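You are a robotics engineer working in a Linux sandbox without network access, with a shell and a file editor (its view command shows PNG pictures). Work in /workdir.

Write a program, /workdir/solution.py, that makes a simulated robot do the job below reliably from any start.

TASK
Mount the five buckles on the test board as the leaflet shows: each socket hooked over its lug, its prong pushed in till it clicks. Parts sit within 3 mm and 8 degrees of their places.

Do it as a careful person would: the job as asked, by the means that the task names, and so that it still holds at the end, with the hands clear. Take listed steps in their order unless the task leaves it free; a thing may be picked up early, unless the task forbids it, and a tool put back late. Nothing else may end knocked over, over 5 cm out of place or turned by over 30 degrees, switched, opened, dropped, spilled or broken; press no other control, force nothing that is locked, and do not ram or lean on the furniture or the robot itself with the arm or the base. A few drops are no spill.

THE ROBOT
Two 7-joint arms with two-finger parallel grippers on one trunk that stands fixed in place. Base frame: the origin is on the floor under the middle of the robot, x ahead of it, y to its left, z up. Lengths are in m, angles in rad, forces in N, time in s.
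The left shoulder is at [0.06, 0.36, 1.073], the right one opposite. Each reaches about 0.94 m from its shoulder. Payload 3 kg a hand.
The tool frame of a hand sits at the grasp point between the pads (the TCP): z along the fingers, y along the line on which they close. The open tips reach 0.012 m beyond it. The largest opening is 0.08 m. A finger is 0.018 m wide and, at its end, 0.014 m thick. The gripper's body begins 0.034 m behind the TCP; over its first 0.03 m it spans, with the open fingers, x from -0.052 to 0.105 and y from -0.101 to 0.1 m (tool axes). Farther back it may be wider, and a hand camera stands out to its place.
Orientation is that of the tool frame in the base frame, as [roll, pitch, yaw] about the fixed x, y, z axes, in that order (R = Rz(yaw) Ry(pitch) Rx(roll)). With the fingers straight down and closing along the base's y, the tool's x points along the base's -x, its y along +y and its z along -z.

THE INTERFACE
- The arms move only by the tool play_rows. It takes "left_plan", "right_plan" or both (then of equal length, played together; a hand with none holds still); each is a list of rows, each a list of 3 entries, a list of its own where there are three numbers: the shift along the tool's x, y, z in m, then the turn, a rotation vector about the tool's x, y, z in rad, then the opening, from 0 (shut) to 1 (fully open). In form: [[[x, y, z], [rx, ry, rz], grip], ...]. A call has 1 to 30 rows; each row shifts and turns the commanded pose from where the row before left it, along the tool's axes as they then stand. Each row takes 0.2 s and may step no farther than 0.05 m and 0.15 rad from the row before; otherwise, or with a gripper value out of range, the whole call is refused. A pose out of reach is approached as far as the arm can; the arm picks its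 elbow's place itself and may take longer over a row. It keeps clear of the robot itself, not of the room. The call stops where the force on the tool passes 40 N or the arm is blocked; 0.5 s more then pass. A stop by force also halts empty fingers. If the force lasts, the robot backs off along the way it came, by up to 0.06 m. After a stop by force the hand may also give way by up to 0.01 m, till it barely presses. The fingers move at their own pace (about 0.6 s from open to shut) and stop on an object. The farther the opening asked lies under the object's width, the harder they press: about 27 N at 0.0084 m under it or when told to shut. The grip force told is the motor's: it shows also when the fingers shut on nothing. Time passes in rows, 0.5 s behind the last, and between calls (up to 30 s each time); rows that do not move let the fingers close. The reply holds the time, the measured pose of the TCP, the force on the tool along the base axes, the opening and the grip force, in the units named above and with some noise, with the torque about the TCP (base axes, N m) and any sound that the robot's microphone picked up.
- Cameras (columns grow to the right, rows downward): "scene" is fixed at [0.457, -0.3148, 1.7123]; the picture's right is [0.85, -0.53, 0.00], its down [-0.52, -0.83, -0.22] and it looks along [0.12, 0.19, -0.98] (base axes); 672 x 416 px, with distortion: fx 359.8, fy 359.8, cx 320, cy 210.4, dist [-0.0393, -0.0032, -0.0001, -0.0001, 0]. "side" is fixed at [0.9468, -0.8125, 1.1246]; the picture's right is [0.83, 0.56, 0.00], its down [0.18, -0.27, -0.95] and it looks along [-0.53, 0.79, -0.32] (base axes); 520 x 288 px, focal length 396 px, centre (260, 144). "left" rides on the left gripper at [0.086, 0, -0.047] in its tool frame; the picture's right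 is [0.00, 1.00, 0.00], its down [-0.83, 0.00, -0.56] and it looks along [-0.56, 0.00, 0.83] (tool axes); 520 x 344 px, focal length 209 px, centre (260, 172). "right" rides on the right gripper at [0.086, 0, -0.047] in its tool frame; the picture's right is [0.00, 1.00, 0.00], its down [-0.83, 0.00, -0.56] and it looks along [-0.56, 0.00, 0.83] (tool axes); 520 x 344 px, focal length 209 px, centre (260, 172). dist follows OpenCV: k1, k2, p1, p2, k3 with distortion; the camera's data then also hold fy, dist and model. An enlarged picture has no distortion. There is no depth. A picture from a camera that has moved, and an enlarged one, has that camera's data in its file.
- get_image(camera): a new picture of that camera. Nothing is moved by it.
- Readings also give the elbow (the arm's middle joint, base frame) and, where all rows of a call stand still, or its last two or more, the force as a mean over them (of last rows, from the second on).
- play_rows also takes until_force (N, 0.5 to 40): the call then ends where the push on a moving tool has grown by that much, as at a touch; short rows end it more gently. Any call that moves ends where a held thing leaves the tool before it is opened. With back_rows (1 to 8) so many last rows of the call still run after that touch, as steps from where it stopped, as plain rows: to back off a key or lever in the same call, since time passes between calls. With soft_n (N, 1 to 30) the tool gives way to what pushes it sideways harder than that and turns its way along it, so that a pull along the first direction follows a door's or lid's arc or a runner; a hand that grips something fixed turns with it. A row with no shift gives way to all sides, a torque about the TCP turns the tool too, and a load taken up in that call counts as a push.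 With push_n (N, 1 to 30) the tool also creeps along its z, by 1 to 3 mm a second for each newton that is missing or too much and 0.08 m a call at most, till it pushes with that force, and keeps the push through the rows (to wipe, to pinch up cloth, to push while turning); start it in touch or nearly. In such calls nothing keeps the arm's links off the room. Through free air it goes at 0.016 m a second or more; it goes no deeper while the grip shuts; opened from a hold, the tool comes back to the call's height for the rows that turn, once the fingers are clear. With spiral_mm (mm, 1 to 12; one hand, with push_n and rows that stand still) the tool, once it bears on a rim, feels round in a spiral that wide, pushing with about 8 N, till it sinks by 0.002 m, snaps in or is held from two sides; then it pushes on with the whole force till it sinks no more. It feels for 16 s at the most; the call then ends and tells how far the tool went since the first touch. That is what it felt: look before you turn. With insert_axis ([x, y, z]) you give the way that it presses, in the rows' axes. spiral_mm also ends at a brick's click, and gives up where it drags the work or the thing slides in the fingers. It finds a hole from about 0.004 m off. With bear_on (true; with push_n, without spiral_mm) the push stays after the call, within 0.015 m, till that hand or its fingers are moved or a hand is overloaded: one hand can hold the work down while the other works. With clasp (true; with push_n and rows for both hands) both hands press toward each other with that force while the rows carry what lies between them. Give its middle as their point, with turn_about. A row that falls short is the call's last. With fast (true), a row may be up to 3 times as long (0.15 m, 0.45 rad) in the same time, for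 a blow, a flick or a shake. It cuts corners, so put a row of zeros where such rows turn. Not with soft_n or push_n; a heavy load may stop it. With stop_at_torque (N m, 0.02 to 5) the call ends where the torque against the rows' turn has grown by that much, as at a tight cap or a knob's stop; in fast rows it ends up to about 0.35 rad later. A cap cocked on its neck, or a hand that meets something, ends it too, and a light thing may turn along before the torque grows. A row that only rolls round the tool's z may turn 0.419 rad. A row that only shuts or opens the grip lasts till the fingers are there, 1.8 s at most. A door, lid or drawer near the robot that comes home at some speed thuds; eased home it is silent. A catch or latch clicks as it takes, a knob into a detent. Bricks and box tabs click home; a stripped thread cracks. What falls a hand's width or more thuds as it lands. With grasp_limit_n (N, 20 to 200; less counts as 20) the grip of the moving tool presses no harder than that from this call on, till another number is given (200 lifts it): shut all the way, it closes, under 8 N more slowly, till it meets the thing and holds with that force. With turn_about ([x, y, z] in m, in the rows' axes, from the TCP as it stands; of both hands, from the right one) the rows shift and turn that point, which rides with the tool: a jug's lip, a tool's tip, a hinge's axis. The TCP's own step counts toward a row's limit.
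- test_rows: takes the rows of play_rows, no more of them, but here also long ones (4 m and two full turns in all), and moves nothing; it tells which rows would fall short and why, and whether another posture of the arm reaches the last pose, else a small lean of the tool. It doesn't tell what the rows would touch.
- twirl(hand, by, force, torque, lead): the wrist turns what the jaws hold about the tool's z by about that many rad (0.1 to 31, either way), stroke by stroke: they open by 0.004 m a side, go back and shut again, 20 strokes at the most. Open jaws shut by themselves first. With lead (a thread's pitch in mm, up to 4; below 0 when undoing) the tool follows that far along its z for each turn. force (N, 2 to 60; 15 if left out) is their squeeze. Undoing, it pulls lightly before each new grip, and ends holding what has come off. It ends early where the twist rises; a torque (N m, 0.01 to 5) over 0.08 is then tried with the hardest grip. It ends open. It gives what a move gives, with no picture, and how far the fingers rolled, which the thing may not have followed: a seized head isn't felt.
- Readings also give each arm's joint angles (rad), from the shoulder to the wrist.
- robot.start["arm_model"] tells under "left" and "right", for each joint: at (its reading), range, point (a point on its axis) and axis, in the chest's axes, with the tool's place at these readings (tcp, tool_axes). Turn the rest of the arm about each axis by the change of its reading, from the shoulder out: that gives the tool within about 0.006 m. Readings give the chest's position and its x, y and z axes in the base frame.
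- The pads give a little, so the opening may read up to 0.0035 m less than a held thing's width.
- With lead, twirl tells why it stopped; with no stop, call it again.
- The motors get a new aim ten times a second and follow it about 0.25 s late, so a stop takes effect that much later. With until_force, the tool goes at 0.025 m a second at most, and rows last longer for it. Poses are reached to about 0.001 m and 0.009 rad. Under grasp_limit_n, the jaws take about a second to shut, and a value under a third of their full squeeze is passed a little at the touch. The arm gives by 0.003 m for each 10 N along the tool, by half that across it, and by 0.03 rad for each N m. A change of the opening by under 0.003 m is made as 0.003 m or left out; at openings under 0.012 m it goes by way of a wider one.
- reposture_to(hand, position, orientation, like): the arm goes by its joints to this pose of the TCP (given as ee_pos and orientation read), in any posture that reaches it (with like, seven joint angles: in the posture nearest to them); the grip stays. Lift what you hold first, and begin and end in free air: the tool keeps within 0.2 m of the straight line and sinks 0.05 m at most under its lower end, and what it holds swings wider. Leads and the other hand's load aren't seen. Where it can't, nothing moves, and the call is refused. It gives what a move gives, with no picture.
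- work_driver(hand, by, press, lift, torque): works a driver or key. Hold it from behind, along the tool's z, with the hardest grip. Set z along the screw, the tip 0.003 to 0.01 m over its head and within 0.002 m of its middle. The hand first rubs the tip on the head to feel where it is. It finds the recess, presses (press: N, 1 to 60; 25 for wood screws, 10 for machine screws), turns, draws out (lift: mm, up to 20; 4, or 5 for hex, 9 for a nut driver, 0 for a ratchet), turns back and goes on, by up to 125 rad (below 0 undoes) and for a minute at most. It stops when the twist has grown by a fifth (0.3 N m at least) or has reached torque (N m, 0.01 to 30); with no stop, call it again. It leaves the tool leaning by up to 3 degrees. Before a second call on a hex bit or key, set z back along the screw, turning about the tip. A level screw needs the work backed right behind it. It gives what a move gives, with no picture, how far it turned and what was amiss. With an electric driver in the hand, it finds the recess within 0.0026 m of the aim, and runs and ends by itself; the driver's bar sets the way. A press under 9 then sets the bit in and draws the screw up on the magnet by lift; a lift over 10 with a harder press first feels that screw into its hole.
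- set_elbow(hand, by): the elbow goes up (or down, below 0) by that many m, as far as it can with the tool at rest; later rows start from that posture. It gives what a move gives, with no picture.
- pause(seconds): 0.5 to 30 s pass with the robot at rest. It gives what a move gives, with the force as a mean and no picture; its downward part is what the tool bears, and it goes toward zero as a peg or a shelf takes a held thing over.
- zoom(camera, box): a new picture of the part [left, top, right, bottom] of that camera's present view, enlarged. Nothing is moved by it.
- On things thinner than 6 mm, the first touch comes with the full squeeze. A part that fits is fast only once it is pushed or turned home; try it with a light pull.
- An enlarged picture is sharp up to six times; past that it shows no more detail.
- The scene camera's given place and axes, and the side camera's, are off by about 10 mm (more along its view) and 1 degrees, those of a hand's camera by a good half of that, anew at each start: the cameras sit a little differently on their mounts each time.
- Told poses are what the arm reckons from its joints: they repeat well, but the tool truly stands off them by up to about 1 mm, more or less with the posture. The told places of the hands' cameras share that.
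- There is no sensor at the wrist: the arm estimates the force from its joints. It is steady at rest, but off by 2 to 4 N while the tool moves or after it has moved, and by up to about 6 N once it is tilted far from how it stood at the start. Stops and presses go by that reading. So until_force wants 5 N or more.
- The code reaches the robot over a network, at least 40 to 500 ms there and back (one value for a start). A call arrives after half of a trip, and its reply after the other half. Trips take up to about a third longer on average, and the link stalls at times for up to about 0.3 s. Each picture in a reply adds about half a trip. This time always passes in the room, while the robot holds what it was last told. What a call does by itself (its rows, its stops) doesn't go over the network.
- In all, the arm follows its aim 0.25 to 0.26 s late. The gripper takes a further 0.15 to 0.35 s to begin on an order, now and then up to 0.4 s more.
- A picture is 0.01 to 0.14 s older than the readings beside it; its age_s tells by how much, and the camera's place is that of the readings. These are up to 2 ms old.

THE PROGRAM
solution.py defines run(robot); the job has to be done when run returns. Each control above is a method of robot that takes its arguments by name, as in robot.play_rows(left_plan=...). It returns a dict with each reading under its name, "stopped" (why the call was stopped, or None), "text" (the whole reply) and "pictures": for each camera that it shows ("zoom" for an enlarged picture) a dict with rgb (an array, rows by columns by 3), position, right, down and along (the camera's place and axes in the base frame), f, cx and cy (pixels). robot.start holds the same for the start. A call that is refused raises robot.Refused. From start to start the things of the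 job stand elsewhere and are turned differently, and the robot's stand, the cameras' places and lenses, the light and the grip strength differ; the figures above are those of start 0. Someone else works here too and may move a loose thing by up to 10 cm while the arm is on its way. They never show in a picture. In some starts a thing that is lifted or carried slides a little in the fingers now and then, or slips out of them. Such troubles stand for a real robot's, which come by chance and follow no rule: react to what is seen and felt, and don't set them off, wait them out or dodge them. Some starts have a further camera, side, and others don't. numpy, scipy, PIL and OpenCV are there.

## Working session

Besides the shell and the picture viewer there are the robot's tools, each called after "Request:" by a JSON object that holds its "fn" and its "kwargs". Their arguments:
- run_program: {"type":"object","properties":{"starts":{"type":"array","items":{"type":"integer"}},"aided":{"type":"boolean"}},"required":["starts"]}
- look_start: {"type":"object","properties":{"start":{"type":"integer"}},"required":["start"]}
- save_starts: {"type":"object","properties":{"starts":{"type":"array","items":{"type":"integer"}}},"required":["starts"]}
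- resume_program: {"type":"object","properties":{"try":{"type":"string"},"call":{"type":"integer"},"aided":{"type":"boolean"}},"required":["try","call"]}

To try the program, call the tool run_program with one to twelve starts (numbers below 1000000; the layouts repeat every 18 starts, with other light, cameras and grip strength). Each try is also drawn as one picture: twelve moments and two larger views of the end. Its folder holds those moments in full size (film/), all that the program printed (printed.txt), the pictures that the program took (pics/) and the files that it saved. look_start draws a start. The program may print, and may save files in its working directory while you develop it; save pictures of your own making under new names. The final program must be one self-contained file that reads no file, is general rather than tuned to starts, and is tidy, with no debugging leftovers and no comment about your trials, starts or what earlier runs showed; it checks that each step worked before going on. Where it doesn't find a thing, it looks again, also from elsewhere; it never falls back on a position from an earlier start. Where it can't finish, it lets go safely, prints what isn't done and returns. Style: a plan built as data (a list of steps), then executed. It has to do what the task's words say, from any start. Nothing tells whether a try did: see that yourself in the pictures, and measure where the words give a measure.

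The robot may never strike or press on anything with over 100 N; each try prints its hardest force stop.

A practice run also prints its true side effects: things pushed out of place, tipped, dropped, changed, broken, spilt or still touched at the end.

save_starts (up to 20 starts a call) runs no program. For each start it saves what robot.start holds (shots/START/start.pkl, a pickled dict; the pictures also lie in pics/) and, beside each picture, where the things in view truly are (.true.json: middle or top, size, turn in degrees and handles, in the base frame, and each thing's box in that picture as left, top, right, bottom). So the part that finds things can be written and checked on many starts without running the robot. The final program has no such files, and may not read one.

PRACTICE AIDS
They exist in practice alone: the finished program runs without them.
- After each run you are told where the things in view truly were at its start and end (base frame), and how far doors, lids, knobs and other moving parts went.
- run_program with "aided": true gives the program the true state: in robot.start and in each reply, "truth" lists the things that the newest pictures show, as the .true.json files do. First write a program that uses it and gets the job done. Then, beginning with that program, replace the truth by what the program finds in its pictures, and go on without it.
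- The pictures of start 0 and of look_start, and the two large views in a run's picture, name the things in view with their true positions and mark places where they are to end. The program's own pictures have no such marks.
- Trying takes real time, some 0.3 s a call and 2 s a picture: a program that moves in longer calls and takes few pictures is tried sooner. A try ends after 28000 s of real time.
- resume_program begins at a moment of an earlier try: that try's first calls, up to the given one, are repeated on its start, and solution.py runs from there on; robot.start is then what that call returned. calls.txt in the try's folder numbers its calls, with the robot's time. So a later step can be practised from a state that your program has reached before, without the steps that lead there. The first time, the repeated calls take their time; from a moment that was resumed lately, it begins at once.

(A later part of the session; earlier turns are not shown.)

```bash
cd /workdir && cat src/h_steps.py x/debug.py build.py
```

```text
# ---------------------------------------------------------------------------
# The steps
# ---------------------------------------------------------------------------

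TOUCH, JAM, HARDEST_PUSH = 6, 11, 31
LUG_TRIALS = MM * np.array([(0, 0), (0, 1.7), (0, -1.7), (1.7, 0), (-1.7, 0), (0, 3.2), (0, -3.2)])


def slide(bench, part, approach):
    """Press on a part with the shut fingertips and slide it to its goal."""
    arm, pose = approach.arm, bench.places[part]
    tool = pose @ approach.hold
    arm.travel([raised(tool, 18 * MM)])
    arm.lower(raised(tool, 5 * MM), 4 * MM, JAM)
    if arm.stopped or not 1 * MM < arm.lower(raised(tool, -5 * MM), 1 * MM, TOUCH) < 9 * MM:
        raise Trouble(f"the fingertips did not find the {part.name}")
    depth = arm.pose[2, 3] - tool[2, 3] - 2.5 * MM
    stages = [pose] + between(pose, approach.goal, 4 * MM, 0.05)
    arm.follow([raised(stage @ approach.hold, depth) for stage in stages], until_force=2 * JAM)
    bench.places[part] = raised(arm.pose, -depth - 2.5 * MM) @ inverse(approach.hold)
    bench.places[part] = level([*bench.places[part][:2, 3], pose[2, 3]], yaw_of(bench.places[part]))
    arm.move(raised(arm.pose, 20 * MM), 5 * MM)
    arm.travel([way_in(bench.places[part] @ approach.hold)[0]])
    bench.confirm(part)


def grip(bench, part):
    """Shut the jaws on a part, after sliding it clear if need be; gives its pose in the tool's frame."""
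    for _ in range(8):
        pose = bench.places[part]
        approach = choose_grip(bench, part, pose) or choose_slide(bench, part, pose)
        if not approach:
            raise Trouble(f"the {part.name} cannot be got at")
        arm = bench.use(approach.arm)
        arm.jaws = approach.jaws
        bench.go(way_in(pose @ approach.hold)[0])
        arm.settle()
        if not bench.confirm(part):
            continue
        if approach.goal is not None:
            slide(bench, part, approach)
            continue
        _, over, tool = way_in(bench.places[part] @ approach.hold)
        arm.travel([over])
        if arm.lower(tool, 3 * MM, TOUCH + 2) > 2.5 * MM:
            raise Trouble(f"something is in the way of the fingers at the {part.name}")
        arm.set_jaws(0.0)
        if not -4 * MM < arm.opening - part.width < 1.5 * MM:
            raise Trouble(f"the jaws missed the {part.name}")
        return inverse(arm.pose) @ bench.places[part]
    raise Trouble(f"the {part.name} does not stay where it can be taken")


def in_hand(bench, part, held):
    """Where a part sits in the jaws now; None if that cannot be made out."""
    arm = bench.arm
    arm.settle()
    if arm.opening < part.width / 2:
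        raise Trouble(f"the {part.name} has slipped out of the jaws")
    guess = arm.pose @ held
    found = fit_held(part, arm.look(carried(guess, part.shape.corners), 6 * MM), guess)
    return inverse(arm.pose) @ found.pose if found.support > CONFIRMED else None


def carry(bench, part, held, pose):
    """Lift a gripped part and bring it over a pose on the board."""
    arm = bench.arm
    del bench.places[part]
    goal = raised(pose @ inverse(held), CARRY_HEIGHT)
    arm.move(raised(arm.pose, goal[2, 3] - arm.pose[2, 3]), 10 * MM)
    if arm.stopped:
        raise Trouble(f"the {part.name} did not come up")
    bench.go(goal, carried(held, part.shape.corners))


def can_level(bench, held, pose):
    """Whether the hand can set a part down level in a pose, given how it holds it."""
    if held is None:
        return False
    tool = pose @ inverse(held)
    return bench.arm.can_reach(tool) and carried(tool, HAND_BODY)[:, 2].min() > pose[2, 3] + 5 * MM


def release(bench, part, pose):
    """Let go of a part that should now lie in a pose, draw back, and see how it lies."""
    arm = bench.arm
    arm.set_jaws(part.width + 9 * MM)
    bench.places[part] = pose
    arm.move(raised(arm.pose, 22 * MM), 6 * MM)
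    arm.travel([raised(arm.pose, 15 * MM), way_in(pose @ grip_hold(part, 5 * DEG))[0]])
    bench.confirm(part)


def set_down(bench, part, held, seen):
    """Lay a part that hangs over its lane down there; `seen` is how it was last seen to sit in the jaws."""
    arm, lane = bench.arm, bench.board @ part.lane
    tool = lane @ inverse(seen if can_level(bench, seen, lane) else held)
    arm.travel([raised(tool, CARRY_HEIGHT)])
    arm.lower(raised(tool, 6 * MM), 3 * MM, TOUCH)
    if not arm.stopped:
        arm.lower(raised(tool, -2 * MM), 1 * MM, TOUCH)
    release(bench, part, lane)


def hook_socket(bench, colour):
    """Lower a socket's slot over its lug."""
    part = SOCKETS[colour]
    held = grip(bench, part)
    arm, seat = bench.arm, bench.board @ part.seat
    carry(bench, part, held, seat)
    seen = held
    for trial in LUG_TRIALS:
        seen = in_hand(bench, part, seen)
        if not can_level(bench, seen, seat):
            break
        tool = seat @ shifted(*trial) @ inverse(seen)
        arm.move(raised(tool, CARRY_HEIGHT), 4 * MM)
        arm.move(raised(tool, (LUG_HEIGHT + 4) * MM), 3 * MM)
        arm.settle()
        left = arm.lower(raised(tool, -1 * MM), 1 * MM, TOUCH + 2)
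        if 3 * MM < left < (LUG_HEIGHT - 1) * MM:
            left = arm.lower(raised(arm.pose, -left), 1 * MM, JAM) + 0
            left = arm.pose[2, 3] - tool[2, 3]
        if left < 8 * MM:
            release(bench, part, seat)
            return
        arm.move(raised(arm.pose, CARRY_HEIGHT - left), 4 * MM)
    arm.travel([raised(bench.board @ part.lane @ inverse(held), CARRY_HEIGHT)])
    set_down(bench, part, held, seen)


def lay_prong(bench, colour):
    """Lay a prong on the board before its socket's mouth."""
    part = PRONGS[colour]
    held = grip(bench, part)
    carry(bench, part, held, bench.board @ part.lane)
    set_down(bench, part, held, in_hand(bench, part, held))


def press_home(arm, ahead):
    """Push harder, a little at a time, till the latch is heard, then take the push off again."""
    at_rest = arm.force - (arm.force @ ahead) * ahead
    for _ in range(12):
        if arm.heard or -arm.force @ ahead > HARDEST_PUSH:
            break
        aside = arm.force - (arm.force @ ahead) * ahead - at_rest
        arm.follow([rigid(1.5 * MM * ahead + 0.1 * MM * aside) @ arm.pose])
    for _ in range(4):
        if -arm.force @ ahead < 3:
            break
        arm.move(rigid(0.25 * MM * (arm.force - at_rest)) @ arm.pose, 3 * MM)


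def push_prong(bench, colour):
    """Slide a prong along the board into its socket till it clicks."""
    part, socket = PRONGS[colour], SOCKETS[colour]
    held = grip(bench, part)
    arm = bench.arm
    mouth = level(bench.places[socket][:3, 3], yaw_of(bench.board))
    start = carried(inverse(mouth), bench.places[part][:3, 3])[1]

    def tool(depth):
        return mouth @ shifted(0, depth, -0.8 * MM) @ inverse(held)

    arm.heard = ""
    arm.move(tool(start + 2 * MM), 2 * MM)
    arm.move(tool(0.0), 2.5 * MM, until_force=JAM)
    if carried(inverse(mouth), (arm.pose @ held)[:3, 3])[1] < -4 * MM:
        arm.move(tool(start), 3 * MM)
        raise Trouble(f"the {part.name} catches on its socket")
    press_home(arm, mouth[:3, 1])
    clicked = bool(arm.heard)
    arm.set_jaws(part.width + 9 * MM)
    bench.places[part] = mouth
    arm.move(raised(arm.pose, 22 * MM), 6 * MM)
    if not clicked:
        raise Trouble(f"the {part.name} did not click")
    bench.latched.add(colour)
    inspect(bench, colour)


def inspect(bench, colour):
    """See that a buckle is shut and on its lug."""
    parts, shape = (SOCKETS[colour], PRONGS[colour]), buckle_shape(colour)
    arm, seat = bench.arm, bench.board @ parts[0].seat
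    bench.go(way_in(seat @ tool_at((0, 5 * MM, 20 * MM), 0, 5 * DEG))[0])
    found = fit_lying(shape, bench.close_up(carried(seat, shape.corners), 6 * MM, parts), seat, 5 * MM, 8 * DEG)
    bench.places.update(dict.fromkeys(parts, found.pose))
    if found.support < CONFIRMED or not bench.hooked(colour):
        bench.latched.discard(colour)
        for part in parts:
            del bench.places[part]
        raise Trouble(f"the {colour} buckle is not as it should be")


def let_go(bench):
    """Set down whatever the working hand still holds, and lift the hand clear."""
    arm = bench.arm
    if not arm or not arm.calibrated:
        return
    arm.settle()
    if arm.jaws == 0 and arm.opening > 5 * MM:
        arm.lower(raised(arm.pose, bench.board[2, 3] + TABLE_Z + FINGER_END - arm.pose[2, 3]), 2 * MM, TOUCH)
        arm.set_jaws(arm.opening + 9 * MM)
    arm.move(bench.lifted(arm.pose, 0.08), 8 * MM)


# ---------------------------------------------------------------------------
# The plan
# ---------------------------------------------------------------------------

Step = namedtuple("Step", "task colour action done")

LEAFLET_ORDER = ("green", "yellow", "red", "black", "blue")
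TRIES = 7


def is_laid(bench, colour):
    """Whether a prong lies in line with its socket, before it or in it."""
    prong = PRONGS[colour]
    return any(bench.is_at(prong, place, 6 * MM, 12 * DEG) for place in between(prong.lane, prong.seat, 3 * MM, 1))


def is_latched(bench, colour):
    return colour in bench.latched


PLAN = [Step("hook the socket over its lug", colour, hook_socket, Bench.hooked) for colour in LEAFLET_ORDER] + [
    step for colour in LEAFLET_ORDER for step in (
        Step("lay the prong before its socket", colour, lay_prong, is_laid),
        Step("push the prong in till it clicks", colour, push_prong, is_latched))]


def next_step(bench, tries):
    """The first step that is still to do, leaving out a buckle for which a step has run out of tries."""
    given_up = set()
    for step in PLAN:
        if step.colour not in given_up and not step.done(bench, step.colour):
            if tries[step] < TRIES:
                return step
            given_up.add(step.colour)
    return None


def run(robot):
    bench, tries = Bench(robot), Counter()
    surveyed = False
    while step := next_step(bench, tries):
        tries[step] += 1
        part = (SOCKETS if step.action is hook_socket else PRONGS)[step.colour]
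        try:
            if not surveyed or part not in bench.places:
                bench.survey()
                surveyed = True
            if part not in bench.places:
                raise Trouble(f"the {part.name} is nowhere to be seen")
            if not step.done(bench, step.colour):
                step.action(bench, step.colour)
        except (Trouble, robot.Refused) as trouble:
            print(f"{step.colour} buckle, {step.task}: {trouble}")
            bench.mishaps[part] += 1
            surveyed = False
            let_go(bench)
    bench.park()
    for step in PLAN:
        if not step.done(bench, step.colour):
            print(f"Not done: {step.colour} buckle, {step.task}.")
import pickle,time,traceback
np.set_printoptions(precision=3,suppress=True,linewidth=200)
def show(T): return np.r_[T[:3,3]*1e3,turn_of(T)/DEG].round(1).tolist()
_D=dict(n=0,t=0,bench=None,calls=0); _log=open('log.txt','w')
def L(*a): print('%6.1f #%d'%(_D['t'],_D['calls']),*a,file=_log,flush=True)
def dump(view,items,tag,zoom=1):
    im=cv2.resize((255*(view.rgb.clip(0,255)/255)**.75).astype(np.uint8),None,fx=zoom,fy=zoom,interpolation=cv2.INTER_CUBIC)
    for k,(shape,pose) in enumerate(items):
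        q=view.project(carried(pose,shape.points)); ok=view.shows(q)&shape.visible_from(carried(inverse(pose),view.camera[:3,3]))
        for p in q[ok]: cv2.circle(im,tuple(np.round((p+.5)*zoom-.5).astype(int).tolist()),0,[(0,255,255),(255,0,255),(255,255,255)][k%3],-1)
    _D['n']+=1; cv2.putText(im,'%d %s'%(_D['n'],tag),(5,20),0,.6,(255,255,0),2)
    cv2.imwrite('ov_%03d.jpg'%_D['n'],im[...,::-1]); return _D['n']
def inb(p): return show(inverse(_D['bench'].board)@p)
def name_of(shape): return next((p.name for p in PARTS if p.shape is shape),'buckle')
def wrap(owner,name,after=None,before=None):
    f=owner[name] if isinstance(owner,dict) else getattr(owner,name)
    def g(*a,**k):
        if before: before(*a,**k)
        t=time.time(); r=f(*a,**k); _D['dt']=time.time()-t
        if after: after(r,*a,**k)
        return r
    if isinstance(owner,dict): owner[name]=g
    else: setattr(owner,name,g)
G=globals(); _keep=[]
def keep(tag,view,shape,guess,r): 
    d=dict(view.__dict__); d['rgb']=d['rgb'].astype(np.uint8); _keep.append((tag,d,name_of(shape),guess,r.pose,r.support,_D['n']))
def _read(r,arm,reply):
    _D['t']=reply.get('time',0)
    if reply.get('heard'): L('   HEARD',reply['heard'])
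    if reply.get('stopped') and 'as much as was asked' not in reply['stopped']: L('   STOP',reply['stopped'][:200])
wrap(Arm,'read',_read)
wrap(Bench,'__init__',lambda r,b,robot:_D.update(bench=b))
wrap(Bench,'calibrate',lambda r,b:L('cal',b.arm.side,show(b.board),'fix',show(b.arm.fix),'frame',show(b.arm.frame)))
wrap(G,'calibrate',lambda r,v:L('cal support',r and round(float(r[2]),2)))
_in=[0]
def _any(r,shape,view,spot): _in[0]=0; L('  anyhow',name_of(shape),inb(r.pose),'%.2f'%r.support,'ov',dump(view,[(shape,r.pose)],name_of(shape)+' %.2f'%r.support)); keep('any',view,shape,spot,r)
wrap(G,'fit_anyhow',_any,lambda *a:_in.__setitem__(0,1))
def _ly(r,shape,view,guess,*a):
    if not _in[0]: L('  lying',name_of(shape),'moved',show(inverse(guess)@r.pose),'at',inb(r.pose),'%.2f'%r.support,'ov',dump(view,[(shape,r.pose)],name_of(shape)+' %.2f'%r.support)); keep('lying',view,shape,guess,r)
wrap(G,'fit_lying',_ly)
def _h(r,part,view,guess): L('  held',part.name,show(inverse(guess)@r.pose),'%.2f'%r.support,'ov',dump(view,[(part.shape,r.pose)],'held %.2f'%r.support)); keep('held',view,part.shape,guess,r)
wrap(G,'fit_held',_h)
def _cl(r,c,board,views,kit):
    _D['maps']=_D.get('maps',0)+1
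    pickle.dump(dict(board=board,views=[dict(v.__dict__,rgb=v.rgb.astype(np.uint8)) for v in views],kit=kit,places={p.name:q for p,q in _D['bench'].places.items()}),open('map%d.pkl'%_D['maps'],'wb'))
wrap(Clutter,'__init__',_cl)
wrap(Bench,'survey',lambda r,b:L('survey missing',[p.name for p in PARTS if p not in b.places]),lambda b:L('SURVEY'))
def _ap(tag):
    def f(r,bench,part,pose,spare=0):
        if not spare: L(' ',tag,part.name,r and (r.arm.side,'hold',show(r.hold@inverse(tool_at((0,0,0)))),'jaws %.0f'%(r.jaws*1e3),'slack %.0f'%(r.arm.slack(pose@r.hold)*1e3),r.goal is not None and show(inverse(pose)@r.goal)),'%.1fs'%_D['dt'])
    return f
wrap(G,'choose_grip',_ap('GRIP')); wrap(G,'choose_slide',_ap('SLIDE'))
wrap(Arm,'lower',lambda r,arm,t,step,force:L('   lower left %.1f'%(r*1e3),'off',((arm.pose-t)[:2,3]@_D['bench'].board[:2,:2]*1e3).round(1),'F',arm.force,bool(arm.stopped)))
wrap(Arm,'set_jaws',lambda r,arm,o:L('   jaws %.1f -> %.1f'%(o*1e3,arm.opening*1e3)))
def _fo(r,arm,poses,**k):
    if _D.get('press'): L('   press',inb(arm.pose)[:3],(arm.force@_D['bench'].board[:3,:3]).round(1))
wrap(Arm,'follow',_fo)
wrap(G,'press_home',lambda *a:_D.update(press=0),lambda arm,*a:(_D.update(press=1),_fo(0,arm,0)))
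def _tr(arm,st):
    if _D['bench'] is not None and _D['bench'].clutter is not None and len(st)==5: L('   route',arm.side,[tuple(np.round(inb(s)[:3]).astype(int).tolist()) for s in st[:4]])
wrap(Arm,'travel',None,_tr)
_ns=next_step
def next_step(b,t):
    s=_ns(b,t); L('STEP',s and (s.colour,s.task,t[s])); return s
_print=print
def print(*a,**k):
    if 'file' not in k: L('PRINT',*a)
    _print(*a,**k)
class Counting:
    def __init__(s,r): s.r=r
    def __getattr__(s,n):
        v=getattr(s.r,n)
        if n in('start','Refused'): return v
        def f(**k): _D['calls']+=1; return v(**k)
        return f
_run=run
def run(robot):
    try: _run(Counting(robot))
    except Exception: L(traceback.format_exc()); raise
    finally: pickle.dump(_keep,open('fits.pkl','wb'))
import glob,sys
files=sorted(glob.glob('/workdir/src/[a-y]_*.py'))
extra=sys.argv[1:]
if extra and extra[0].startswith('upto='):
    files=[f for f in files if f.split('/')[-1][0]<=extra[0][5:]]; extra=extra[1:]
txt='\n\n'.join(open(f).read().rstrip('\n')+'\n' for f in files+extra)
open('/workdir/solution.py','w').write(txt)
compile(txt,'s','exec'); print(len(txt.splitlines()),'lines')
```

Request:
{"fn": "run_program", "kwargs": {"starts": [0]}}

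```text
start 0: the program ran to its end; ended at 486 s after 356 calls; force stops 2, the hardest at 40 N; side effects: none; picture: runs/011_start0/film.png
truly, at the start (base frame, m): buckle socket middle [0.389, -0.078, 0.726], turned -62.0 degrees; buckle socket middle [0.376, 0.024, 0.726], turned -51.0 degrees; buckle socket middle [0.486, 0.178, 0.726], turned -42.0 degrees; buckle socket middle [0.417, -0.171, 0.726], turned -62.0 degrees; buckle socket middle [0.413, 0.073, 0.727], turned -42.0 degrees; buckle prong middle [0.524, -0.265, 0.726], turned -64.0 degrees; buckle prong middle [0.485, -0.233, 0.726], turned -42.0 degrees; buckle prong middle [0.596, -0.322, 0.726], turned -35.0 degrees; buckle prong middle [0.775, -0.172, 0.726], turned -49.0 degrees; buckle prong middle [0.737, -0.243, 0.727], turned -57.0 degrees; leaflet middle [0.778, 0.075, 0.853], turned -37.0 degrees; door lever middle [0.538, 0.554, 1.021], turned to -0.0 degrees (shut 0.0, open 40.0); test board middle [0.58, -0.078, 0.736], turned -45.0 degrees; bearing block middle [0.711, -0.428, 0.743], turned -39.0 degrees; bearing block middle [0.757, -0.382, 0.743], turned -31.0 degrees
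truly, at the end (base frame, m): buckle socket middle [0.52, 0.044, 0.742], turned -45.0 degrees; buckle socket middle [0.556, 0.006, 0.742], turned -45.0 degrees; buckle socket middle [0.595, -0.036, 0.742], turned -45.0 degrees; buckle socket middle [0.638, -0.082, 0.742], turned -45.0 degrees; buckle socket middle [0.687, -0.135, 0.743], turned -45.0 degrees; buckle prong middle [0.506, 0.031, 0.742], turned -45.0 degrees; buckle prong middle [0.542, -0.007, 0.742], turned -45.0 degrees; buckle prong middle [0.582, -0.049, 0.742], turned -45.0 degrees; buckle prong middle [0.625, -0.095, 0.742], turned -45.0 degrees; buckle prong middle [0.674, -0.148, 0.743], turned -45.0 degrees; door lever middle [0.538, 0.554, 1.021], turned to -0.0 degrees (shut 0.0, open 40.0); door middle [0.334, 0.758, 0.999], turned to 0.0 degrees (shut 0.0, open 100.0)
truly, parts that move: door lever turns from 0 (shut) to 40 (open) degrees: -0 at the start, -0 to -0 on the way, -0 at the end; door turns from 0 (shut) to 100 (open) degrees: 0 at the start, 0 to 0 on the way, 0 at the end
```

View /workdir/runs/011_start0/film.png

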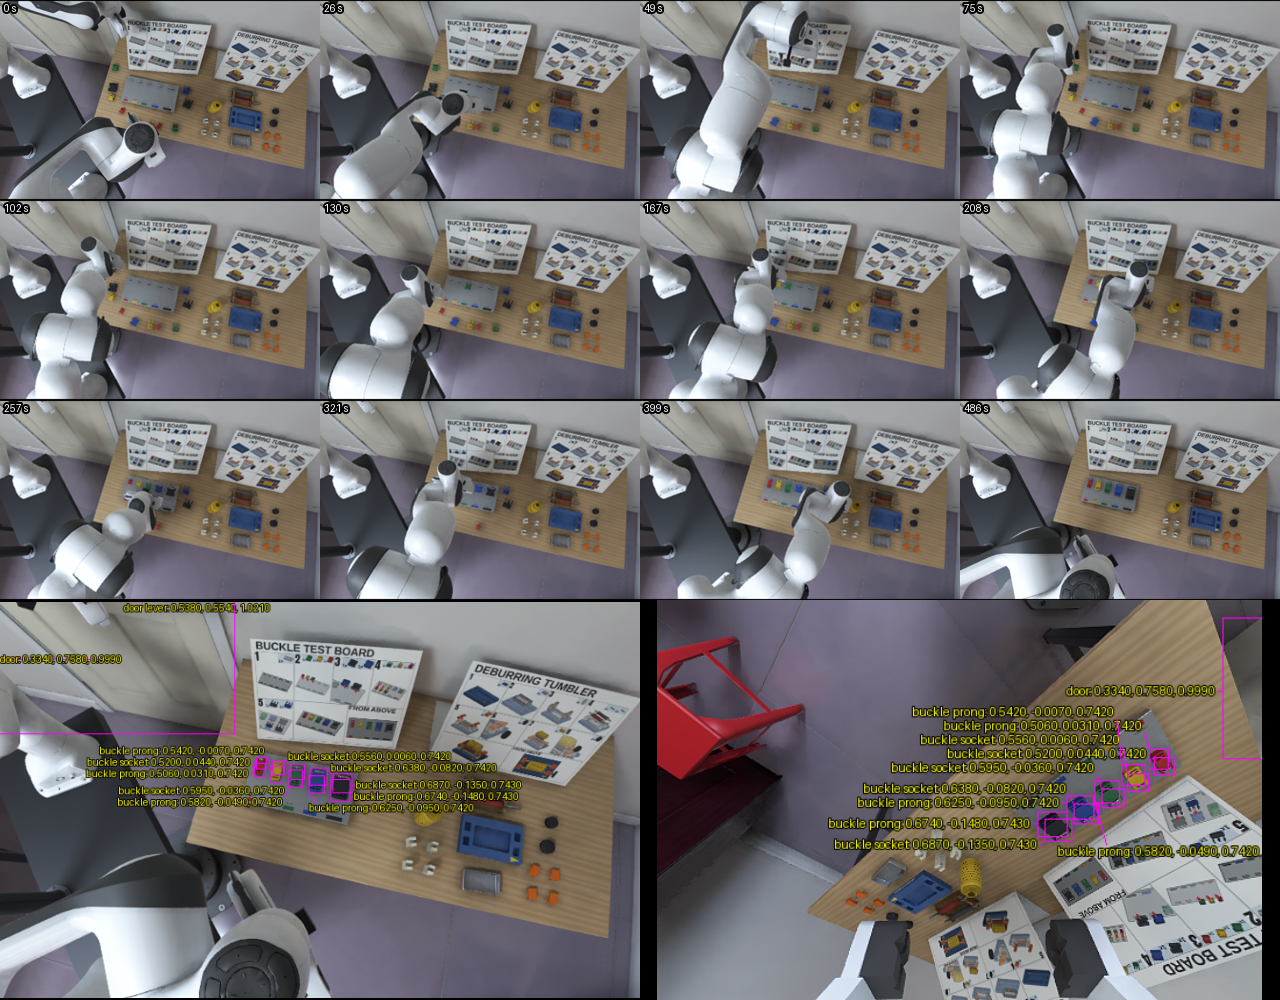

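```bash
cd /workdir/runs/011_start0 && cat printed.txt | head -30; grep -v anyhow log.txt | cut -c1-200
```

```text
   0.0 #0 STEP ('green', 'hook the socket over its lug', 0)
   0.0 #0 SURVEY
  26.7 #19 cal support 0.93
  26.7 #19 cal right [578.3, -77.5, 734.6, 0.0, 0.0, -44.9] fix [-5.3, -8.4, 12.4, -0.1, -0.5, 0.7] frame [0.0, 0.0, 0.0, 0.0, 0.0, 0.0]
  55.6 #47 survey missing []
  55.6 #47   GRIP green socket None 0.0s
  55.6 #47   SLIDE green socket ('right', 'hold', [0.0, 19.3, 24.8, 0.0, 0.0, -75.0], 'jaws 0', 'slack 111', [-8.2, 1.8, 0.0, 0.0, -0.0, -25.0]) 0.3s
  55.6 #47    route right [(280, -153, 314), (280, -153, 314), (-246, 114, 314), (-246, 114, 314)]
  64.0 #50   lying green socket moved [0.7, 0.8, -0.0, 0.0, 0.0, -0.1] at [-244.6, 95.8, -16.0, -0.0, 0.0, 3.1] 0.88 ov 16
  66.8 #52    lower left 0.2 off [ 0.9 -0.1] F [-0.6  0.3 -0.1] False
  69.2 #53    lower left 6.3 off [-0.6  0.2] F [-0.2  0.9  0.3] True
  70.3 #54    STOP stopped in row 3 (right hand): the force on the tool passed its limit at 40 N (the readings are from after the stop); the commanded pose is now the measured one
  73.1 #57   lying green socket moved [-0.6, 0.0, -0.0, 0.0, 0.0, 0.0] at [-244.6, 96.8, -16.0, 0.0, 0.0, 1.7] 0.90 ov 17
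  73.1 #57   GRIP green socket None 0.0s
  73.1 #57   SLIDE green socket ('right', 'hold', [0.0, 19.3, 24.8, 0.0, 0.0, -75.0], 'jaws 0', 'slack 109', [-8.2, 1.8, 0.0, -0.0, -0.0, -25.0]) 0.3s
  73.1 #57    route right [(-245, 116, 84), (-245, 116, 84), (-245, 116, 84), (-245, 116, 84)]
  76.1 #60   lying green socket moved [0.2, -0.0, 0.0, 0.0, 0.0, -0.0] at [-244.3, 96.8, -16.0, 0.0, 0.0, 1.7] 0.91 ov 18
  78.9 #62    lower left 0.8 off [-0.2  0.6] F [-0.3 -0.7  0.1] False
  81.2 #63    lower left 6.1 off [-0.2  0.3] F [-0.1  0.8  0.2] True
  83.3 #64    STOP stopped in row 9 (right hand): the force on the tool passed its limit at 40 N (the readings are from after the stop); the commanded pose is now the measured one
  85.9 #67   lying green socket moved [1.4, 0.5, -0.0, 0.0, 0.0, 5.7] at [-248.2, 98.5, -16.0, 0.0, 0.0, -8.6] 0.95 ov 19
  85.9 #67   GRIP green socket None 0.0s
  85.9 #67   SLIDE green socket ('right', 'hold', [0.0, 19.3, 24.8, 0.0, 0.0, -60.0], 'jaws 0', 'slack 108', [-6.0, -10.4, 0.0, 0.0, 0.0, -0.0]) 0.2s
  85.9 #67    route right [(-245, 117, 84), (-245, 117, 84), (-245, 118, 84), (-245, 118, 84)]
  89.5 #70   lying green socket moved [-0.2, 0.2, -0.0, -0.0, 0.0, -0.0] at [-248.4, 98.7, -16.0, -0.0, 0.0, -8.6] 0.79 ov 20
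  92.3 #72    lower left -0.3 off [-0.3 -0.5] F [-0.4 -1.5 -0.5] False
  94.3 #73    lower left 6.0 off [-0.3  0.4] F [-0.9 -0.6  0.3] True
  98.5 #77   lying green socket moved [0.0, -1.5, -0.0, -0.0, 0.0, 0.1] at [-255.5, 87.6, -16.0, -0.0, 0.0, -8.9] 0.77 ov 21
  98.5 #77   GRIP green socket ('right', 'hold', [0.0, 27.1, 16.9, 10.0, 0.0, 0.0], 'jaws 42', 'slack 137', False) 0.0s
  98.5 #77    route right [(-253, 108, 84), (-253, 108, 84), (-253, 102, 84), (-253, 102, 84)]
 102.8 #80   lying green socket moved [-0.6, 0.7, -0.0, -0.0, -0.0, -0.0] at [-255.9, 88.4, -16.0, -0.0, 0.0, -8.9] 0.91 ov 22
 106.0 #82    lower left 0.1 off [-0.1  0.3] F [ 1.1 -0.6 -0.3] False
 107.4 #83    jaws 0.0 -> 32.5
 109.0 #84    route right [(-252, 115, 46), (-252, 0, 46), (-19, 0, 46), (-19, 49, 46)]
 114.4 #87   held green socket [-0.2, 0.9, 0.5, 0.6, 0.2, 0.7] 0.71 ov 23
 122.5 #91    lower left 1.9 off [-0.4  1.2] F [2.3 3.2 2.8] False
 124.5 #92    jaws 42.0 -> 41.8
 127.4 #95   lying green socket moved [-0.5, 0.6, -0.0, -0.0, -0.0, -0.6] at [-19.0, 21.9, -0.0, -0.0, -0.0, -0.6] 0.87 ov 24
 127.4 #95 STEP ('yellow', 'hook the socket over its lug', 0)
 127.4 #95   GRIP yellow socket ('right', 'hold', [0.0, 25.7, 15.5, 0.0, 0.0, 0.0], 'jaws 37', 'slack 217', False) 0.0s
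 127.4 #95    route right [(-19, 43, 91), (-19, 43, 91), (-215, -64, 91), (-215, -64, 91)]
 131.6 #98   lying yellow socket moved [0.1, 0.6, 0.0, 0.0, 0.0, -0.2] at [-217.9, -88.9, -16.0, 0.0, -0.0, -6.1] 0.92 ov 25
 134.8 #100    lower left 0.5 off [-0.3  0. ] F [-0.4  0.9  1.2] False
 136.3 #101    jaws 0.0 -> 27.6
 137.9 #102    route right [(-216, -63, 44), (-216, -63, 44), (-76, 50, 44), (-76, 50, 44)]
 141.4 #105   held yellow socket [0.1, -0.2, 0.5, 0.1, 0.1, 0.3] 0.91 ov 26
 149.6 #109    lower left 1.7 off [ 0.4 -0.2] F [ 0.5 -0.1  4.6] False
 151.2 #110    jaws 37.0 -> 37.8
 154.2 #113   lying yellow socket moved [-0.4, 0.6, 0.0, 0.0, -0.0, -0.2] at [-76.4, 25.2, 0.0, 0.0, -0.0, -0.2] 0.90 ov 27
 154.2 #113 STEP ('red', 'hook the socket over its lug', 0)
 154.2 #113   GRIP red socket ('right', 'hold', [0.0, 22.8, 15.5, 0.0, 0.0, 0.0], 'jaws 32', 'slack 155', False) 0.0s
 154.2 #113    route right [(-76, 42, 91), (-76, 42, 91), (-133, -128, 91), (-133, -128, 91)]
 157.9 #116   lying red socket moved [0.2, 0.5, -0.0, -0.0, -0.0, -0.1] at [-139.5, -149.5, -16.0, 0.0, -0.0, -16.8] 0.84 ov 28
 161.2 #118    lower left -0.1 off [-0.6 -0.3] F [0.2 1.3 1.1] False
 162.8 #119    jaws 0.0 -> 22.6
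 164.4 #120    route right [(-133, -129, 44), (-133, -129, 44), (-129, 50, 44), (-129, 50, 44)]
 167.9 #123   held red socket [-0.5, -0.0, 1.0, -0.3, -0.1, 0.1] 0.83 ov 29
 176.1 #127    lower left 1.6 off [-0.1  0.5] F [0.9 0.9 4.9] False
 178.1 #128    jaws 32.0 -> 31.6
 181.0 #131   lying red socket moved [-0.4, 0.6, -0.0, -0.0, -0.0, -0.3] at [-128.9, 28.5, -0.0, -0.0, -0.0, -0.3] 0.83 ov 30
 181.0 #131 STEP ('black', 'hook the socket over its lug', 0)
 181.0 #131   GRIP black socket ('right', 'hold', [0.0, 37.6, 15.5, 0.0, 0.0, 0.0], 'jaws 57', 'slack 219', False) 0.0s
 181.0 #131    route right [(-129, 44, 91), (-129, 44, 91), (-225, 2, 91), (-225, 2, 91)]
 184.3 #134   lying black socket moved [0.2, 0.9, -0.0, 0.0, -0.0, 0.1] at [-223.5, -34.6, -16.0, 0.0, -0.0, 2.6] 0.82 ov 31
 187.5 #136    lower left -0.3 off [-0.   0.5] F [0.4 0.1 0.4] False
 188.9 #137    jaws 0.0 -> 47.7
 190.5 #138    route right [(-225, 3, 44), (-225, 3, 44), (117, 50, 44), (117, 50, 44)]
 195.1 #141   held black socket [0.8, 1.8, -5.6, 7.0, 0.1, 0.0] 0.89 ov 32
 203.6 #145    lower left 1.0 off [-0.1  0.7] F [1.3 2.  2.2] False
 205.2 #146    jaws 57.0 -> 56.7
 208.2 #149   lying black socket moved [-0.0, 1.0, -0.0, 0.0, 0.0, 0.3] at [116.0, 12.6, -0.0, 0.0, 0.0, 0.3] 0.83 ov 33
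 208.2 #149 STEP ('blue', 'hook the socket over its lug', 0)
 208.2 #149   GRIP blue socket ('right', 'hold', [0.0, 32.8, 15.5, 0.0, 0.0, 0.0], 'jaws 49', 'slack 132', False) 0.0s
 208.2 #149    route right [(116, 41, 91), (116, 41, 91), (-46, -170, 91), (-46, -170, 91)]
 212.6 #152   lying blue socket moved [0.0, 0.2, -0.0, -0.0, -0.0, -0.1] at [-54.9, -201.1, -16.0, -0.0, -0.0, -16.7] 0.84 ov 34
 215.8 #154    lower left -0.8 off [-0.3  0.3] F [ 0.  -0.7 -0.1] False
 217.6 #155    jaws 0.0 -> 39.7
 219.2 #156    route right [(-46, -170, 43), (-46, -170, 43), (45, 50, 43), (45, 50, 43)]
 222.6 #159   held blue socket [0.3, 1.5, 0.1, 0.3, 0.2, 0.2] 0.82 ov 35
 230.7 #163    lower left 1.4 off [-0.1  1. ] F [1.3 1.1 3.9] False
 232.7 #164    jaws 49.0 -> 48.7
 235.7 #167   lying blue socket moved [-0.7, 0.8, -0.0, 0.0, 0.0, -0.6] at [44.3, 17.6, -0.0, 0.0, 0.0, -0.6] 0.87 ov 36
 235.7 #167 STEP ('green', 'lay the prong before its socket', 0)
 235.7 #167   GRIP green prong ('right', 'hold', [0.0, -13.0, 15.5, 0.0, 0.0, 0.0], 'jaws 42', 'slack 240', False) 0.0s
 235.7 #167    route right [(46, 42, 90), (46, 42, 90), (186, -174, 90), (186, -174, 90)]
 240.0 #170   lying green prong moved [-0.1, 1.0, 0.0, 0.0, -0.0, -0.1] at [183.7, -160.1, -16.0, 0.0, -0.0, 10.4] 0.87 ov 37
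 243.4 #172    lower left 0.5 off [-0.1  0.2] F [-0.9  0.1  0.5] False
 245.0 #173    jaws 0.0 -> 32.5
 246.6 #174    route right [(186, -174, 44), (186, -174, 44), (-19, -25, 44), (-19, -25, 44)]
 250.7 #177   held green prong [-0.0, -7.9, -5.3, -24.1, 0.1, 0.0] 0.93 ov 38
 254.7 #179    lower left -0.8 off [ 0.4 -0. ] F [ 0.3 -1.3 -0.2] False
 256.8 #180    lower left 3.5 off [ 0.6 -0.4] F [ 0.2 -0.8 -1. ] True
 258.2 #181    jaws 42.0 -> 42.5
 261.3 #184   lying green prong moved [0.7, 4.7, 0.0, 0.0, 0.0, -0.2] at [-17.8, -7.8, 0.0, 0.0, 0.0, -0.2] 0.91 ov 39
 261.3 #184 STEP ('green', 'push the prong in till it clicks', 0)
 261.3 #184   GRIP green prong ('right', 'hold', [0.0, -13.0, 15.5, 0.0, 0.0, 0.0], 'jaws 42', 'slack 229', False) 0.0s
 261.3 #184    route right [(-20, -33, 92), (-20, -33, 92), (-18, -21, 92), (-18, -21, 92)]
 264.1 #187   lying green prong moved [-0.4, 0.2, 0.0, 0.0, 0.0, -0.0] at [-18.3, -7.6, 0.0, 0.0, 0.0, -0.3] 0.88 ov 40
 267.3 #189    lower left 0.0 off [0.6 0.1] F [-0.9 -0.3  0.6] False
 268.9 #190    jaws 0.0 -> 32.5
 272.9 #192    press [-18.2, 8.8, 15.7] [-0.6 -4.5  6.8]
 273.7 #193    press [-18.2, 9.2, 15.7] [-0.1 -7.3  5.9]
 274.5 #194    press [-18.2, 9.4, 15.7] [ -0.9 -11.4   8.1]
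 275.2 #195    press [-18.2, 9.6, 15.8] [ -0.9 -14.4   8.9]
 276.0 #196    HEARD snap
 276.0 #196    press [-17.9, 10.4, 15.5] [ -0.9 -16.2  10.8]
 277.0 #197    press [-18.0, 10.2, 15.5] [ 0.8 -6.   5.5]
 277.8 #198    press [-18.0, 10.0, 15.5] [ 1.  -2.4  3.1]
 279.8 #199    jaws 42.0 -> 42.5
 281.1 #200    route right [(-18, 10, 95), (-18, 10, 95), (-18, 20, 95), (-18, 20, 95)]
 282.7 #202   lying buckle moved [-0.1, 1.4, 0.0, 0.0, 0.0, 0.1] at [-18.6, 22.7, 0.0, 0.0, 0.0, 0.1] 0.89 ov 41
 282.7 #202 STEP ('yellow', 'lay the prong before its socket', 0)
 282.7 #202   GRIP yellow prong None 0.0s
 282.7 #202   SLIDE yellow prong ('right', 'hold', [0.0, -11.5, 24.3, 0.0, 0.0, 0.0], 'jaws 0', 'slack 147', [-6.0, 10.4, 0.0, 0.0, 0.0, 0.0]) 0.2s
 282.7 #202    route right [(-19, 19, 96), (-19, 19, 96), (44, -187, 96), (44, -187, 96)]
 287.1 #205   lying yellow prong moved [-0.1, 0.6, 0.0, -0.0, -0.0, -0.2] at [43.1, -174.7, -16.0, -0.0, -0.0, 3.1] 0.96 ov 42
 289.9 #207    lower left 0.6 off [ 0.  -0.1] F [0.3 0.8 0.9] False
 292.1 #208    lower left 6.0 off [ 0.4 -0.1] F [0.3 0.6 0.7] True
 296.0 #212   lying yellow prong moved [-1.2, 0.2, 0.0, -0.0, -0.0, 0.2] at [36.4, -165.9, -16.0, -0.0, -0.0, 3.6] 0.95 ov 43
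 296.0 #212   GRIP yellow prong ('right', 'hold', [0.0, -13.0, 15.5, 0.0, 0.0, 0.0], 'jaws 37', 'slack 154', False) 0.0s
 296.0 #212    route right [(39, -178, 82), (39, -178, 82), (37, -179, 82), (37, -179, 82)]
 298.8 #215   lying yellow prong moved [-0.0, 0.2, 0.0, -0.0, -0.0, -0.1] at [36.3, -165.7, -16.0, -0.0, -0.0, 3.5] 0.96 ov 44
 302.3 #217    lower left 0.0 off [0.2 0.2] F [-0.2  0.   0. ] False
 303.9 #218    jaws 0.0 -> 27.6
 305.4 #219    route right [(38, -179, 44), (38, -179, 44), (-76, -19, 44), (-76, -19, 44)]
 308.7 #222   held yellow prong [0.2, -0.5, 0.4, -0.2, -0.1, -0.3] 0.90 ov 45
 312.1 #224    lower left -0.5 off [0.1 0.2] F [0.  1.5 0.7] False
 314.4 #225    lower left 2.4 off [-0.4  0.4] F [0.1 0.4 0.8] True
 316.0 #226    jaws 37.0 -> 37.5
 319.0 #229   lying yellow prong moved [-0.1, -0.3, 0.0, 0.0, 0.0, 0.4] at [-76.1, -6.2, 0.0, 0.0, 0.0, 0.4] 0.96 ov 46
 319.0 #229 STEP ('yellow', 'push the prong in till it clicks', 0)
 319.0 #229   GRIP yellow prong ('right', 'hold', [0.0, -13.0, 15.5, 0.0, 0.0, 0.0], 'jaws 37', 'slack 239', False) 0.0s
 319.0 #229    route right [(-77, -26, 91), (-77, -26, 91), (-76, -19, 91), (-76, -19, 91)]
 321.8 #232   lying yellow prong moved [0.2, 0.2, 0.0, 0.0, -0.0, 0.0] at [-75.9, -6.0, 0.0, 0.0, -0.0, 0.4] 0.95 ov 47
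 325.0 #234    lower left 0.7 off [ 0.7 -0. ] F [-0.5  0.   1.2] False
 326.6 #235    jaws 0.0 -> 27.6
 330.5 #237    press [-76.1, 11.8, 16.3] [-1.1 -3.7  8.1]
 331.3 #238    press [-76.1, 11.9, 16.3] [-2.  -7.6  9.2]
 332.1 #239    press [-76.1, 12.1, 16.4] [ -0.4 -12.7  10. ]
 332.9 #240    press [-76.2, 12.2, 16.4] [ -1.2 -17.4  13.3]
 333.6 #241    HEARD snap
 333.6 #241    press [-75.9, 13.2, 16.5] [ -2.3 -20.2  11.3]
 334.6 #242    press [-75.9, 13.1, 16.5] [ 0.1 -3.2  4. ]
 335.4 #243    press [-75.9, 13.1, 16.5] [ 0.1 -1.3  5.3]
 337.2 #244    jaws 37.0 -> 37.5
 338.6 #245    route right [(-76, 13, 95), (-76, 13, 95), (-76, 23, 95), (-76, 23, 95)]
 340.1 #247   lying buckle moved [-0.4, 0.5, 0.0, 0.0, -0.0, -0.1] at [-76.4, 25.1, 0.0, 0.0, -0.0, -0.1] 0.90 ov 48
 340.1 #247 STEP ('red', 'lay the prong before its socket', 0)
 340.1 #247   GRIP red prong ('right', 'hold', [0.0, -13.0, 15.5, 0.0, 0.0, 0.0], 'jaws 32', 'slack 177', False) 0.0s
 340.1 #247    route right [(-77, 23, 95), (-77, 23, 95), (89, -182, 95), (89, -182, 95)]
 344.4 #250   lying red prong moved [0.1, 0.7, 0.0, -0.0, 0.0, 0.0] at [93.7, -168.5, -16.0, -0.0, -0.0, -18.6] 0.93 ov 49
 347.6 #252    lower left 0.3 off [-0.3 -0.4] F [-0.2  0.5 -0.4] False
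 349.2 #253    jaws 0.0 -> 22.6
 350.8 #254    route right [(90, -181, 44), (90, -181, 44), (-128, -12, 44), (-128, -12, 44)]
 355.1 #257   held red prong [0.5, -0.8, 0.4, -0.5, -0.2, -0.3] 0.78 ov 50
 358.4 #259    lower left 0.7 off [ 0.6 -0.4] F [-0.7  0.6  0.1] False
 361.0 #260    lower left 2.6 off [-0.2  0.1] F [-0.5 -0.1  0.2] True
 362.4 #261    jaws 32.0 -> 32.5
 365.4 #264   lying red prong moved [0.3, 1.1, 0.0, 0.0, 0.0, 0.2] at [-128.2, 1.7, 0.0, 0.0, 0.0, 0.2] 0.90 ov 51
 365.4 #264 STEP ('red', 'push the prong in till it clicks', 0)
 365.4 #264   GRIP red prong ('right', 'hold', [0.0, -13.0, 15.5, 0.0, 0.0, 0.0], 'jaws 32', 'slack 238', False) 0.0s
 365.4 #264    route right [(-129, -20, 91), (-129, -20, 91), (-128, -11, 91), (-128, -11, 91)]
 368.1 #267   lying red prong moved [-0.2, -0.4, 0.0, 0.0, -0.0, -0.0] at [-128.4, 1.3, 0.0, 0.0, -0.0, 0.1] 0.93 ov 52
 371.3 #269    lower left 0.2 off [0.2 0.5] F [-0.9  0.   0.7] False
 372.7 #270    jaws 0.0 -> 22.6
 376.4 #272    press [-129.5, 15.3, 15.5] [ 0.6 -4.3  5.7]
 377.2 #273    press [-129.5, 15.6, 15.5] [ 1.1 -7.4  6.7]
 378.0 #274    press [-129.5, 15.8, 15.5] [  1.2 -11.7   8.4]
 378.8 #275    press [-129.5, 16.0, 15.5] [  0.1 -14.5   8.5]
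 379.5 #276    press [-129.4, 16.1, 15.6] [  1.1 -19.9  10.7]
 380.3 #277    HEARD snap
 380.3 #277    press [-129.1, 17.0, 15.7] [  2.  -19.1   9.3]
 381.3 #278    press [-129.1, 16.7, 15.6] [ 1.3 -6.1  3.2]
 382.1 #279    press [-129.1, 16.5, 15.6] [ 0.7 -4.   5. ]
 382.8 #280    press [-129.0, 16.4, 15.5] [ 0.4 -1.1  4. ]
 384.4 #281    jaws 32.0 -> 32.5
 385.8 #282    route right [(-129, 16, 95), (-129, 16, 95), (-128, 26, 95), (-128, 26, 95)]
 387.4 #284   lying buckle moved [-1.0, 1.2, 0.0, 0.0, -0.0, -0.5] at [-129.5, 29.0, 0.0, 0.0, -0.0, -0.5] 0.95 ov 53
 387.4 #284 STEP ('black', 'lay the prong before its socket', 0)
 387.4 #284   GRIP black prong ('right', 'hold', [0.0, -13.0, 15.5, 0.0, 0.0, 0.0], 'jaws 57', 'slack 125', False) 0.0s
 387.4 #284    route right [(-128, 26, 95), (-128, 26, 95), (224, -24, 95), (224, -24, 95)]
 392.3 #287   lying black prong moved [-0.1, 1.3, 0.0, 0.0, -0.0, -0.2] at [226.8, -9.9, -16.0, 0.0, -0.0, -12.4] 0.87 ov 54
 395.5 #289    lower left -0.1 off [0. 1.] F [-1.2  0.6  0.9] False
 397.1 #290    jaws 0.0 -> 47.4
 398.7 #291    route right [(224, -22, 44), (224, -22, 44), (116, -45, 44), (116, -45, 44)]
 401.3 #294   held black prong [0.0, -7.9, -8.9, -24.9, -0.3, 0.1] 0.96 ov 55
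 405.4 #296    lower left -0.9 off [-1.1 -0.6] F [ 0.4 -1.3 -1.2] False
 407.8 #297    lower left 3.4 off [ 0.4 -0. ] F [ 0.2  0.3 -0.7] True
 409.4 #298    jaws 57.0 -> 57.3
 412.6 #301   lying black prong moved [-0.3, 5.8, 0.0, 0.0, 0.0, 0.2] at [115.7, -26.1, 0.0, 0.0, 0.0, 0.2] 0.92 ov 56
 412.6 #301 STEP ('black', 'push the prong in till it clicks', 0)
 412.6 #301   GRIP black prong ('right', 'hold', [0.0, -13.0, 15.5, 0.0, 0.0, 0.0], 'jaws 57', 'slack 197', False) 0.0s
 412.6 #301    route right [(116, -51, 91), (116, -51, 91), (116, -39, 91), (116, -39, 91)]
 415.3 #304   lying black prong moved [0.2, -0.3, 0.0, 0.0, 0.0, -0.0] at [115.9, -26.4, 0.0, 0.0, 0.0, 0.1] 0.94 ov 57
 418.6 #306    lower left 0.2 off [0.7 0.5] F [-0.1 -0.2  0.1] False
 420.1 #307    jaws 0.0 -> 47.4
 424.7 #309    press [117.2, -0.3, 15.7] [-1.4 -5.5  8.5]
 425.5 #310    press [117.2, -0.1, 15.7] [-2.2 -8.   9.7]
 426.2 #311    press [117.3, 0.1, 15.7] [ -1.8 -13.4  13.8]
 427.0 #312    press [117.3, 0.2, 15.8] [ -2.2 -15.8  11.4]
 427.8 #313    press [117.4, 0.3, 15.8] [ -0.1 -15.8   8.4]
 428.6 #314    HEARD snap
 428.6 #314    press [116.9, 1.1, 15.4] [ -4.3 -22.7  12.3]
 429.6 #315    press [116.7, 0.8, 15.4] [ 2.  -4.   3.2]
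 430.3 #316    press [116.7, 0.8, 15.4] [ 0.3 -2.1  4. ]
 432.1 #317    jaws 57.0 -> 57.3
 433.5 #318    route right [(117, 1, 95), (117, 1, 95), (116, 10, 95), (116, 10, 95)]
 435.1 #320   lying buckle moved [0.3, 1.4, 0.0, 0.0, -0.0, -0.0] at [116.3, 12.9, 0.0, 0.0, -0.0, -0.0] 0.89 ov 58
 435.1 #320 STEP ('blue', 'lay the prong before its socket', 0)
 435.1 #320   GRIP blue prong ('right', 'hold', [0.0, -13.0, 15.5, 0.0, 0.0, 0.0], 'jaws 49', 'slack 71', False) 0.0s
 435.1 #320    route right [(116, 10, 95), (116, 10, 95), (203, 56, 95), (203, 56, 95)]
 438.4 #323   lying blue prong moved [0.1, 1.3, 0.0, 0.0, 0.0, -0.1] at [204.3, 70.0, -16.0, 0.0, 0.0, -4.1] 0.94 ov 59
 441.9 #325    lower left 0.3 off [-0.3  0.7] F [ 0.8  0.1 -2.1] False
 443.4 #326    jaws 0.0 -> 39.4
 445.0 #327    route right [(204, 57, 43), (204, 57, 43), (44, -34, 43), (44, -34, 43)]
 448.3 #330   held blue prong [-0.8, -0.7, 0.6, 0.1, 0.0, -0.3] 0.80 ov 60
 451.7 #332    lower left -0.0 off [0.2 0.2] F [ 0.1  0.7 -0.2] False
 454.0 #333    lower left 2.7 off [-0.1  0.1] F [-0.3  0.4  0.3] True
 455.6 #334    jaws 49.0 -> 49.6
 458.5 #337   lying blue prong moved [-0.2, 1.1, 0.0, 0.0, 0.0, 0.2] at [44.8, -20.5, 0.0, 0.0, 0.0, 0.2] 0.93 ov 61
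 458.5 #337 STEP ('blue', 'push the prong in till it clicks', 0)
 458.5 #337   GRIP blue prong ('right', 'hold', [0.0, -13.0, 15.5, 0.0, 0.0, 0.0], 'jaws 49', 'slack 221', False) 0.0s
 458.5 #337    route right [(45, -42, 91), (45, -42, 91), (45, -34, 91), (45, -34, 91)]
 461.3 #340   lying blue prong moved [0.2, -0.4, 0.0, 0.0, 0.0, -0.0] at [45.1, -20.9, 0.0, 0.0, 0.0, 0.2] 0.94 ov 62
 464.5 #342    lower left -0.2 off [0.1 0.9] F [ 0.   1.  -1.4] False
 466.1 #343    jaws 0.0 -> 39.4
 470.6 #345    press [44.8, 5.4, 15.4] [ 0.1 -4.5  5.3]
 471.4 #346    press [44.8, 5.5, 15.4] [-1.2 -7.6  8.4]
 472.2 #347    press [44.7, 5.7, 15.4] [ -0.  -12.4   8.8]
 473.0 #348    press [44.7, 5.9, 15.5] [ -2.4 -15.3   9. ]
 473.8 #349    HEARD snap
 473.8 #349    press [45.0, 7.0, 15.6] [ -0.8 -17.7   8.6]
 474.7 #350    press [44.8, 6.7, 15.6] [ 0.9 -5.   2. ]
 475.5 #351    press [44.7, 6.6, 15.6] [ 0.7 -1.1  2.5]
 477.3 #352    jaws 49.0 -> 49.6
 478.7 #353    route right [(44, 6, 95), (44, 6, 95), (45, 15, 95), (45, 15, 95)]
 480.3 #355   lying buckle moved [-0.7, 1.3, 0.0, 0.0, -0.0, -0.5] at [44.3, 18.0, 0.0, 0.0, -0.0, -0.5] 0.90 ov 63
 480.3 #355 STEP None
```

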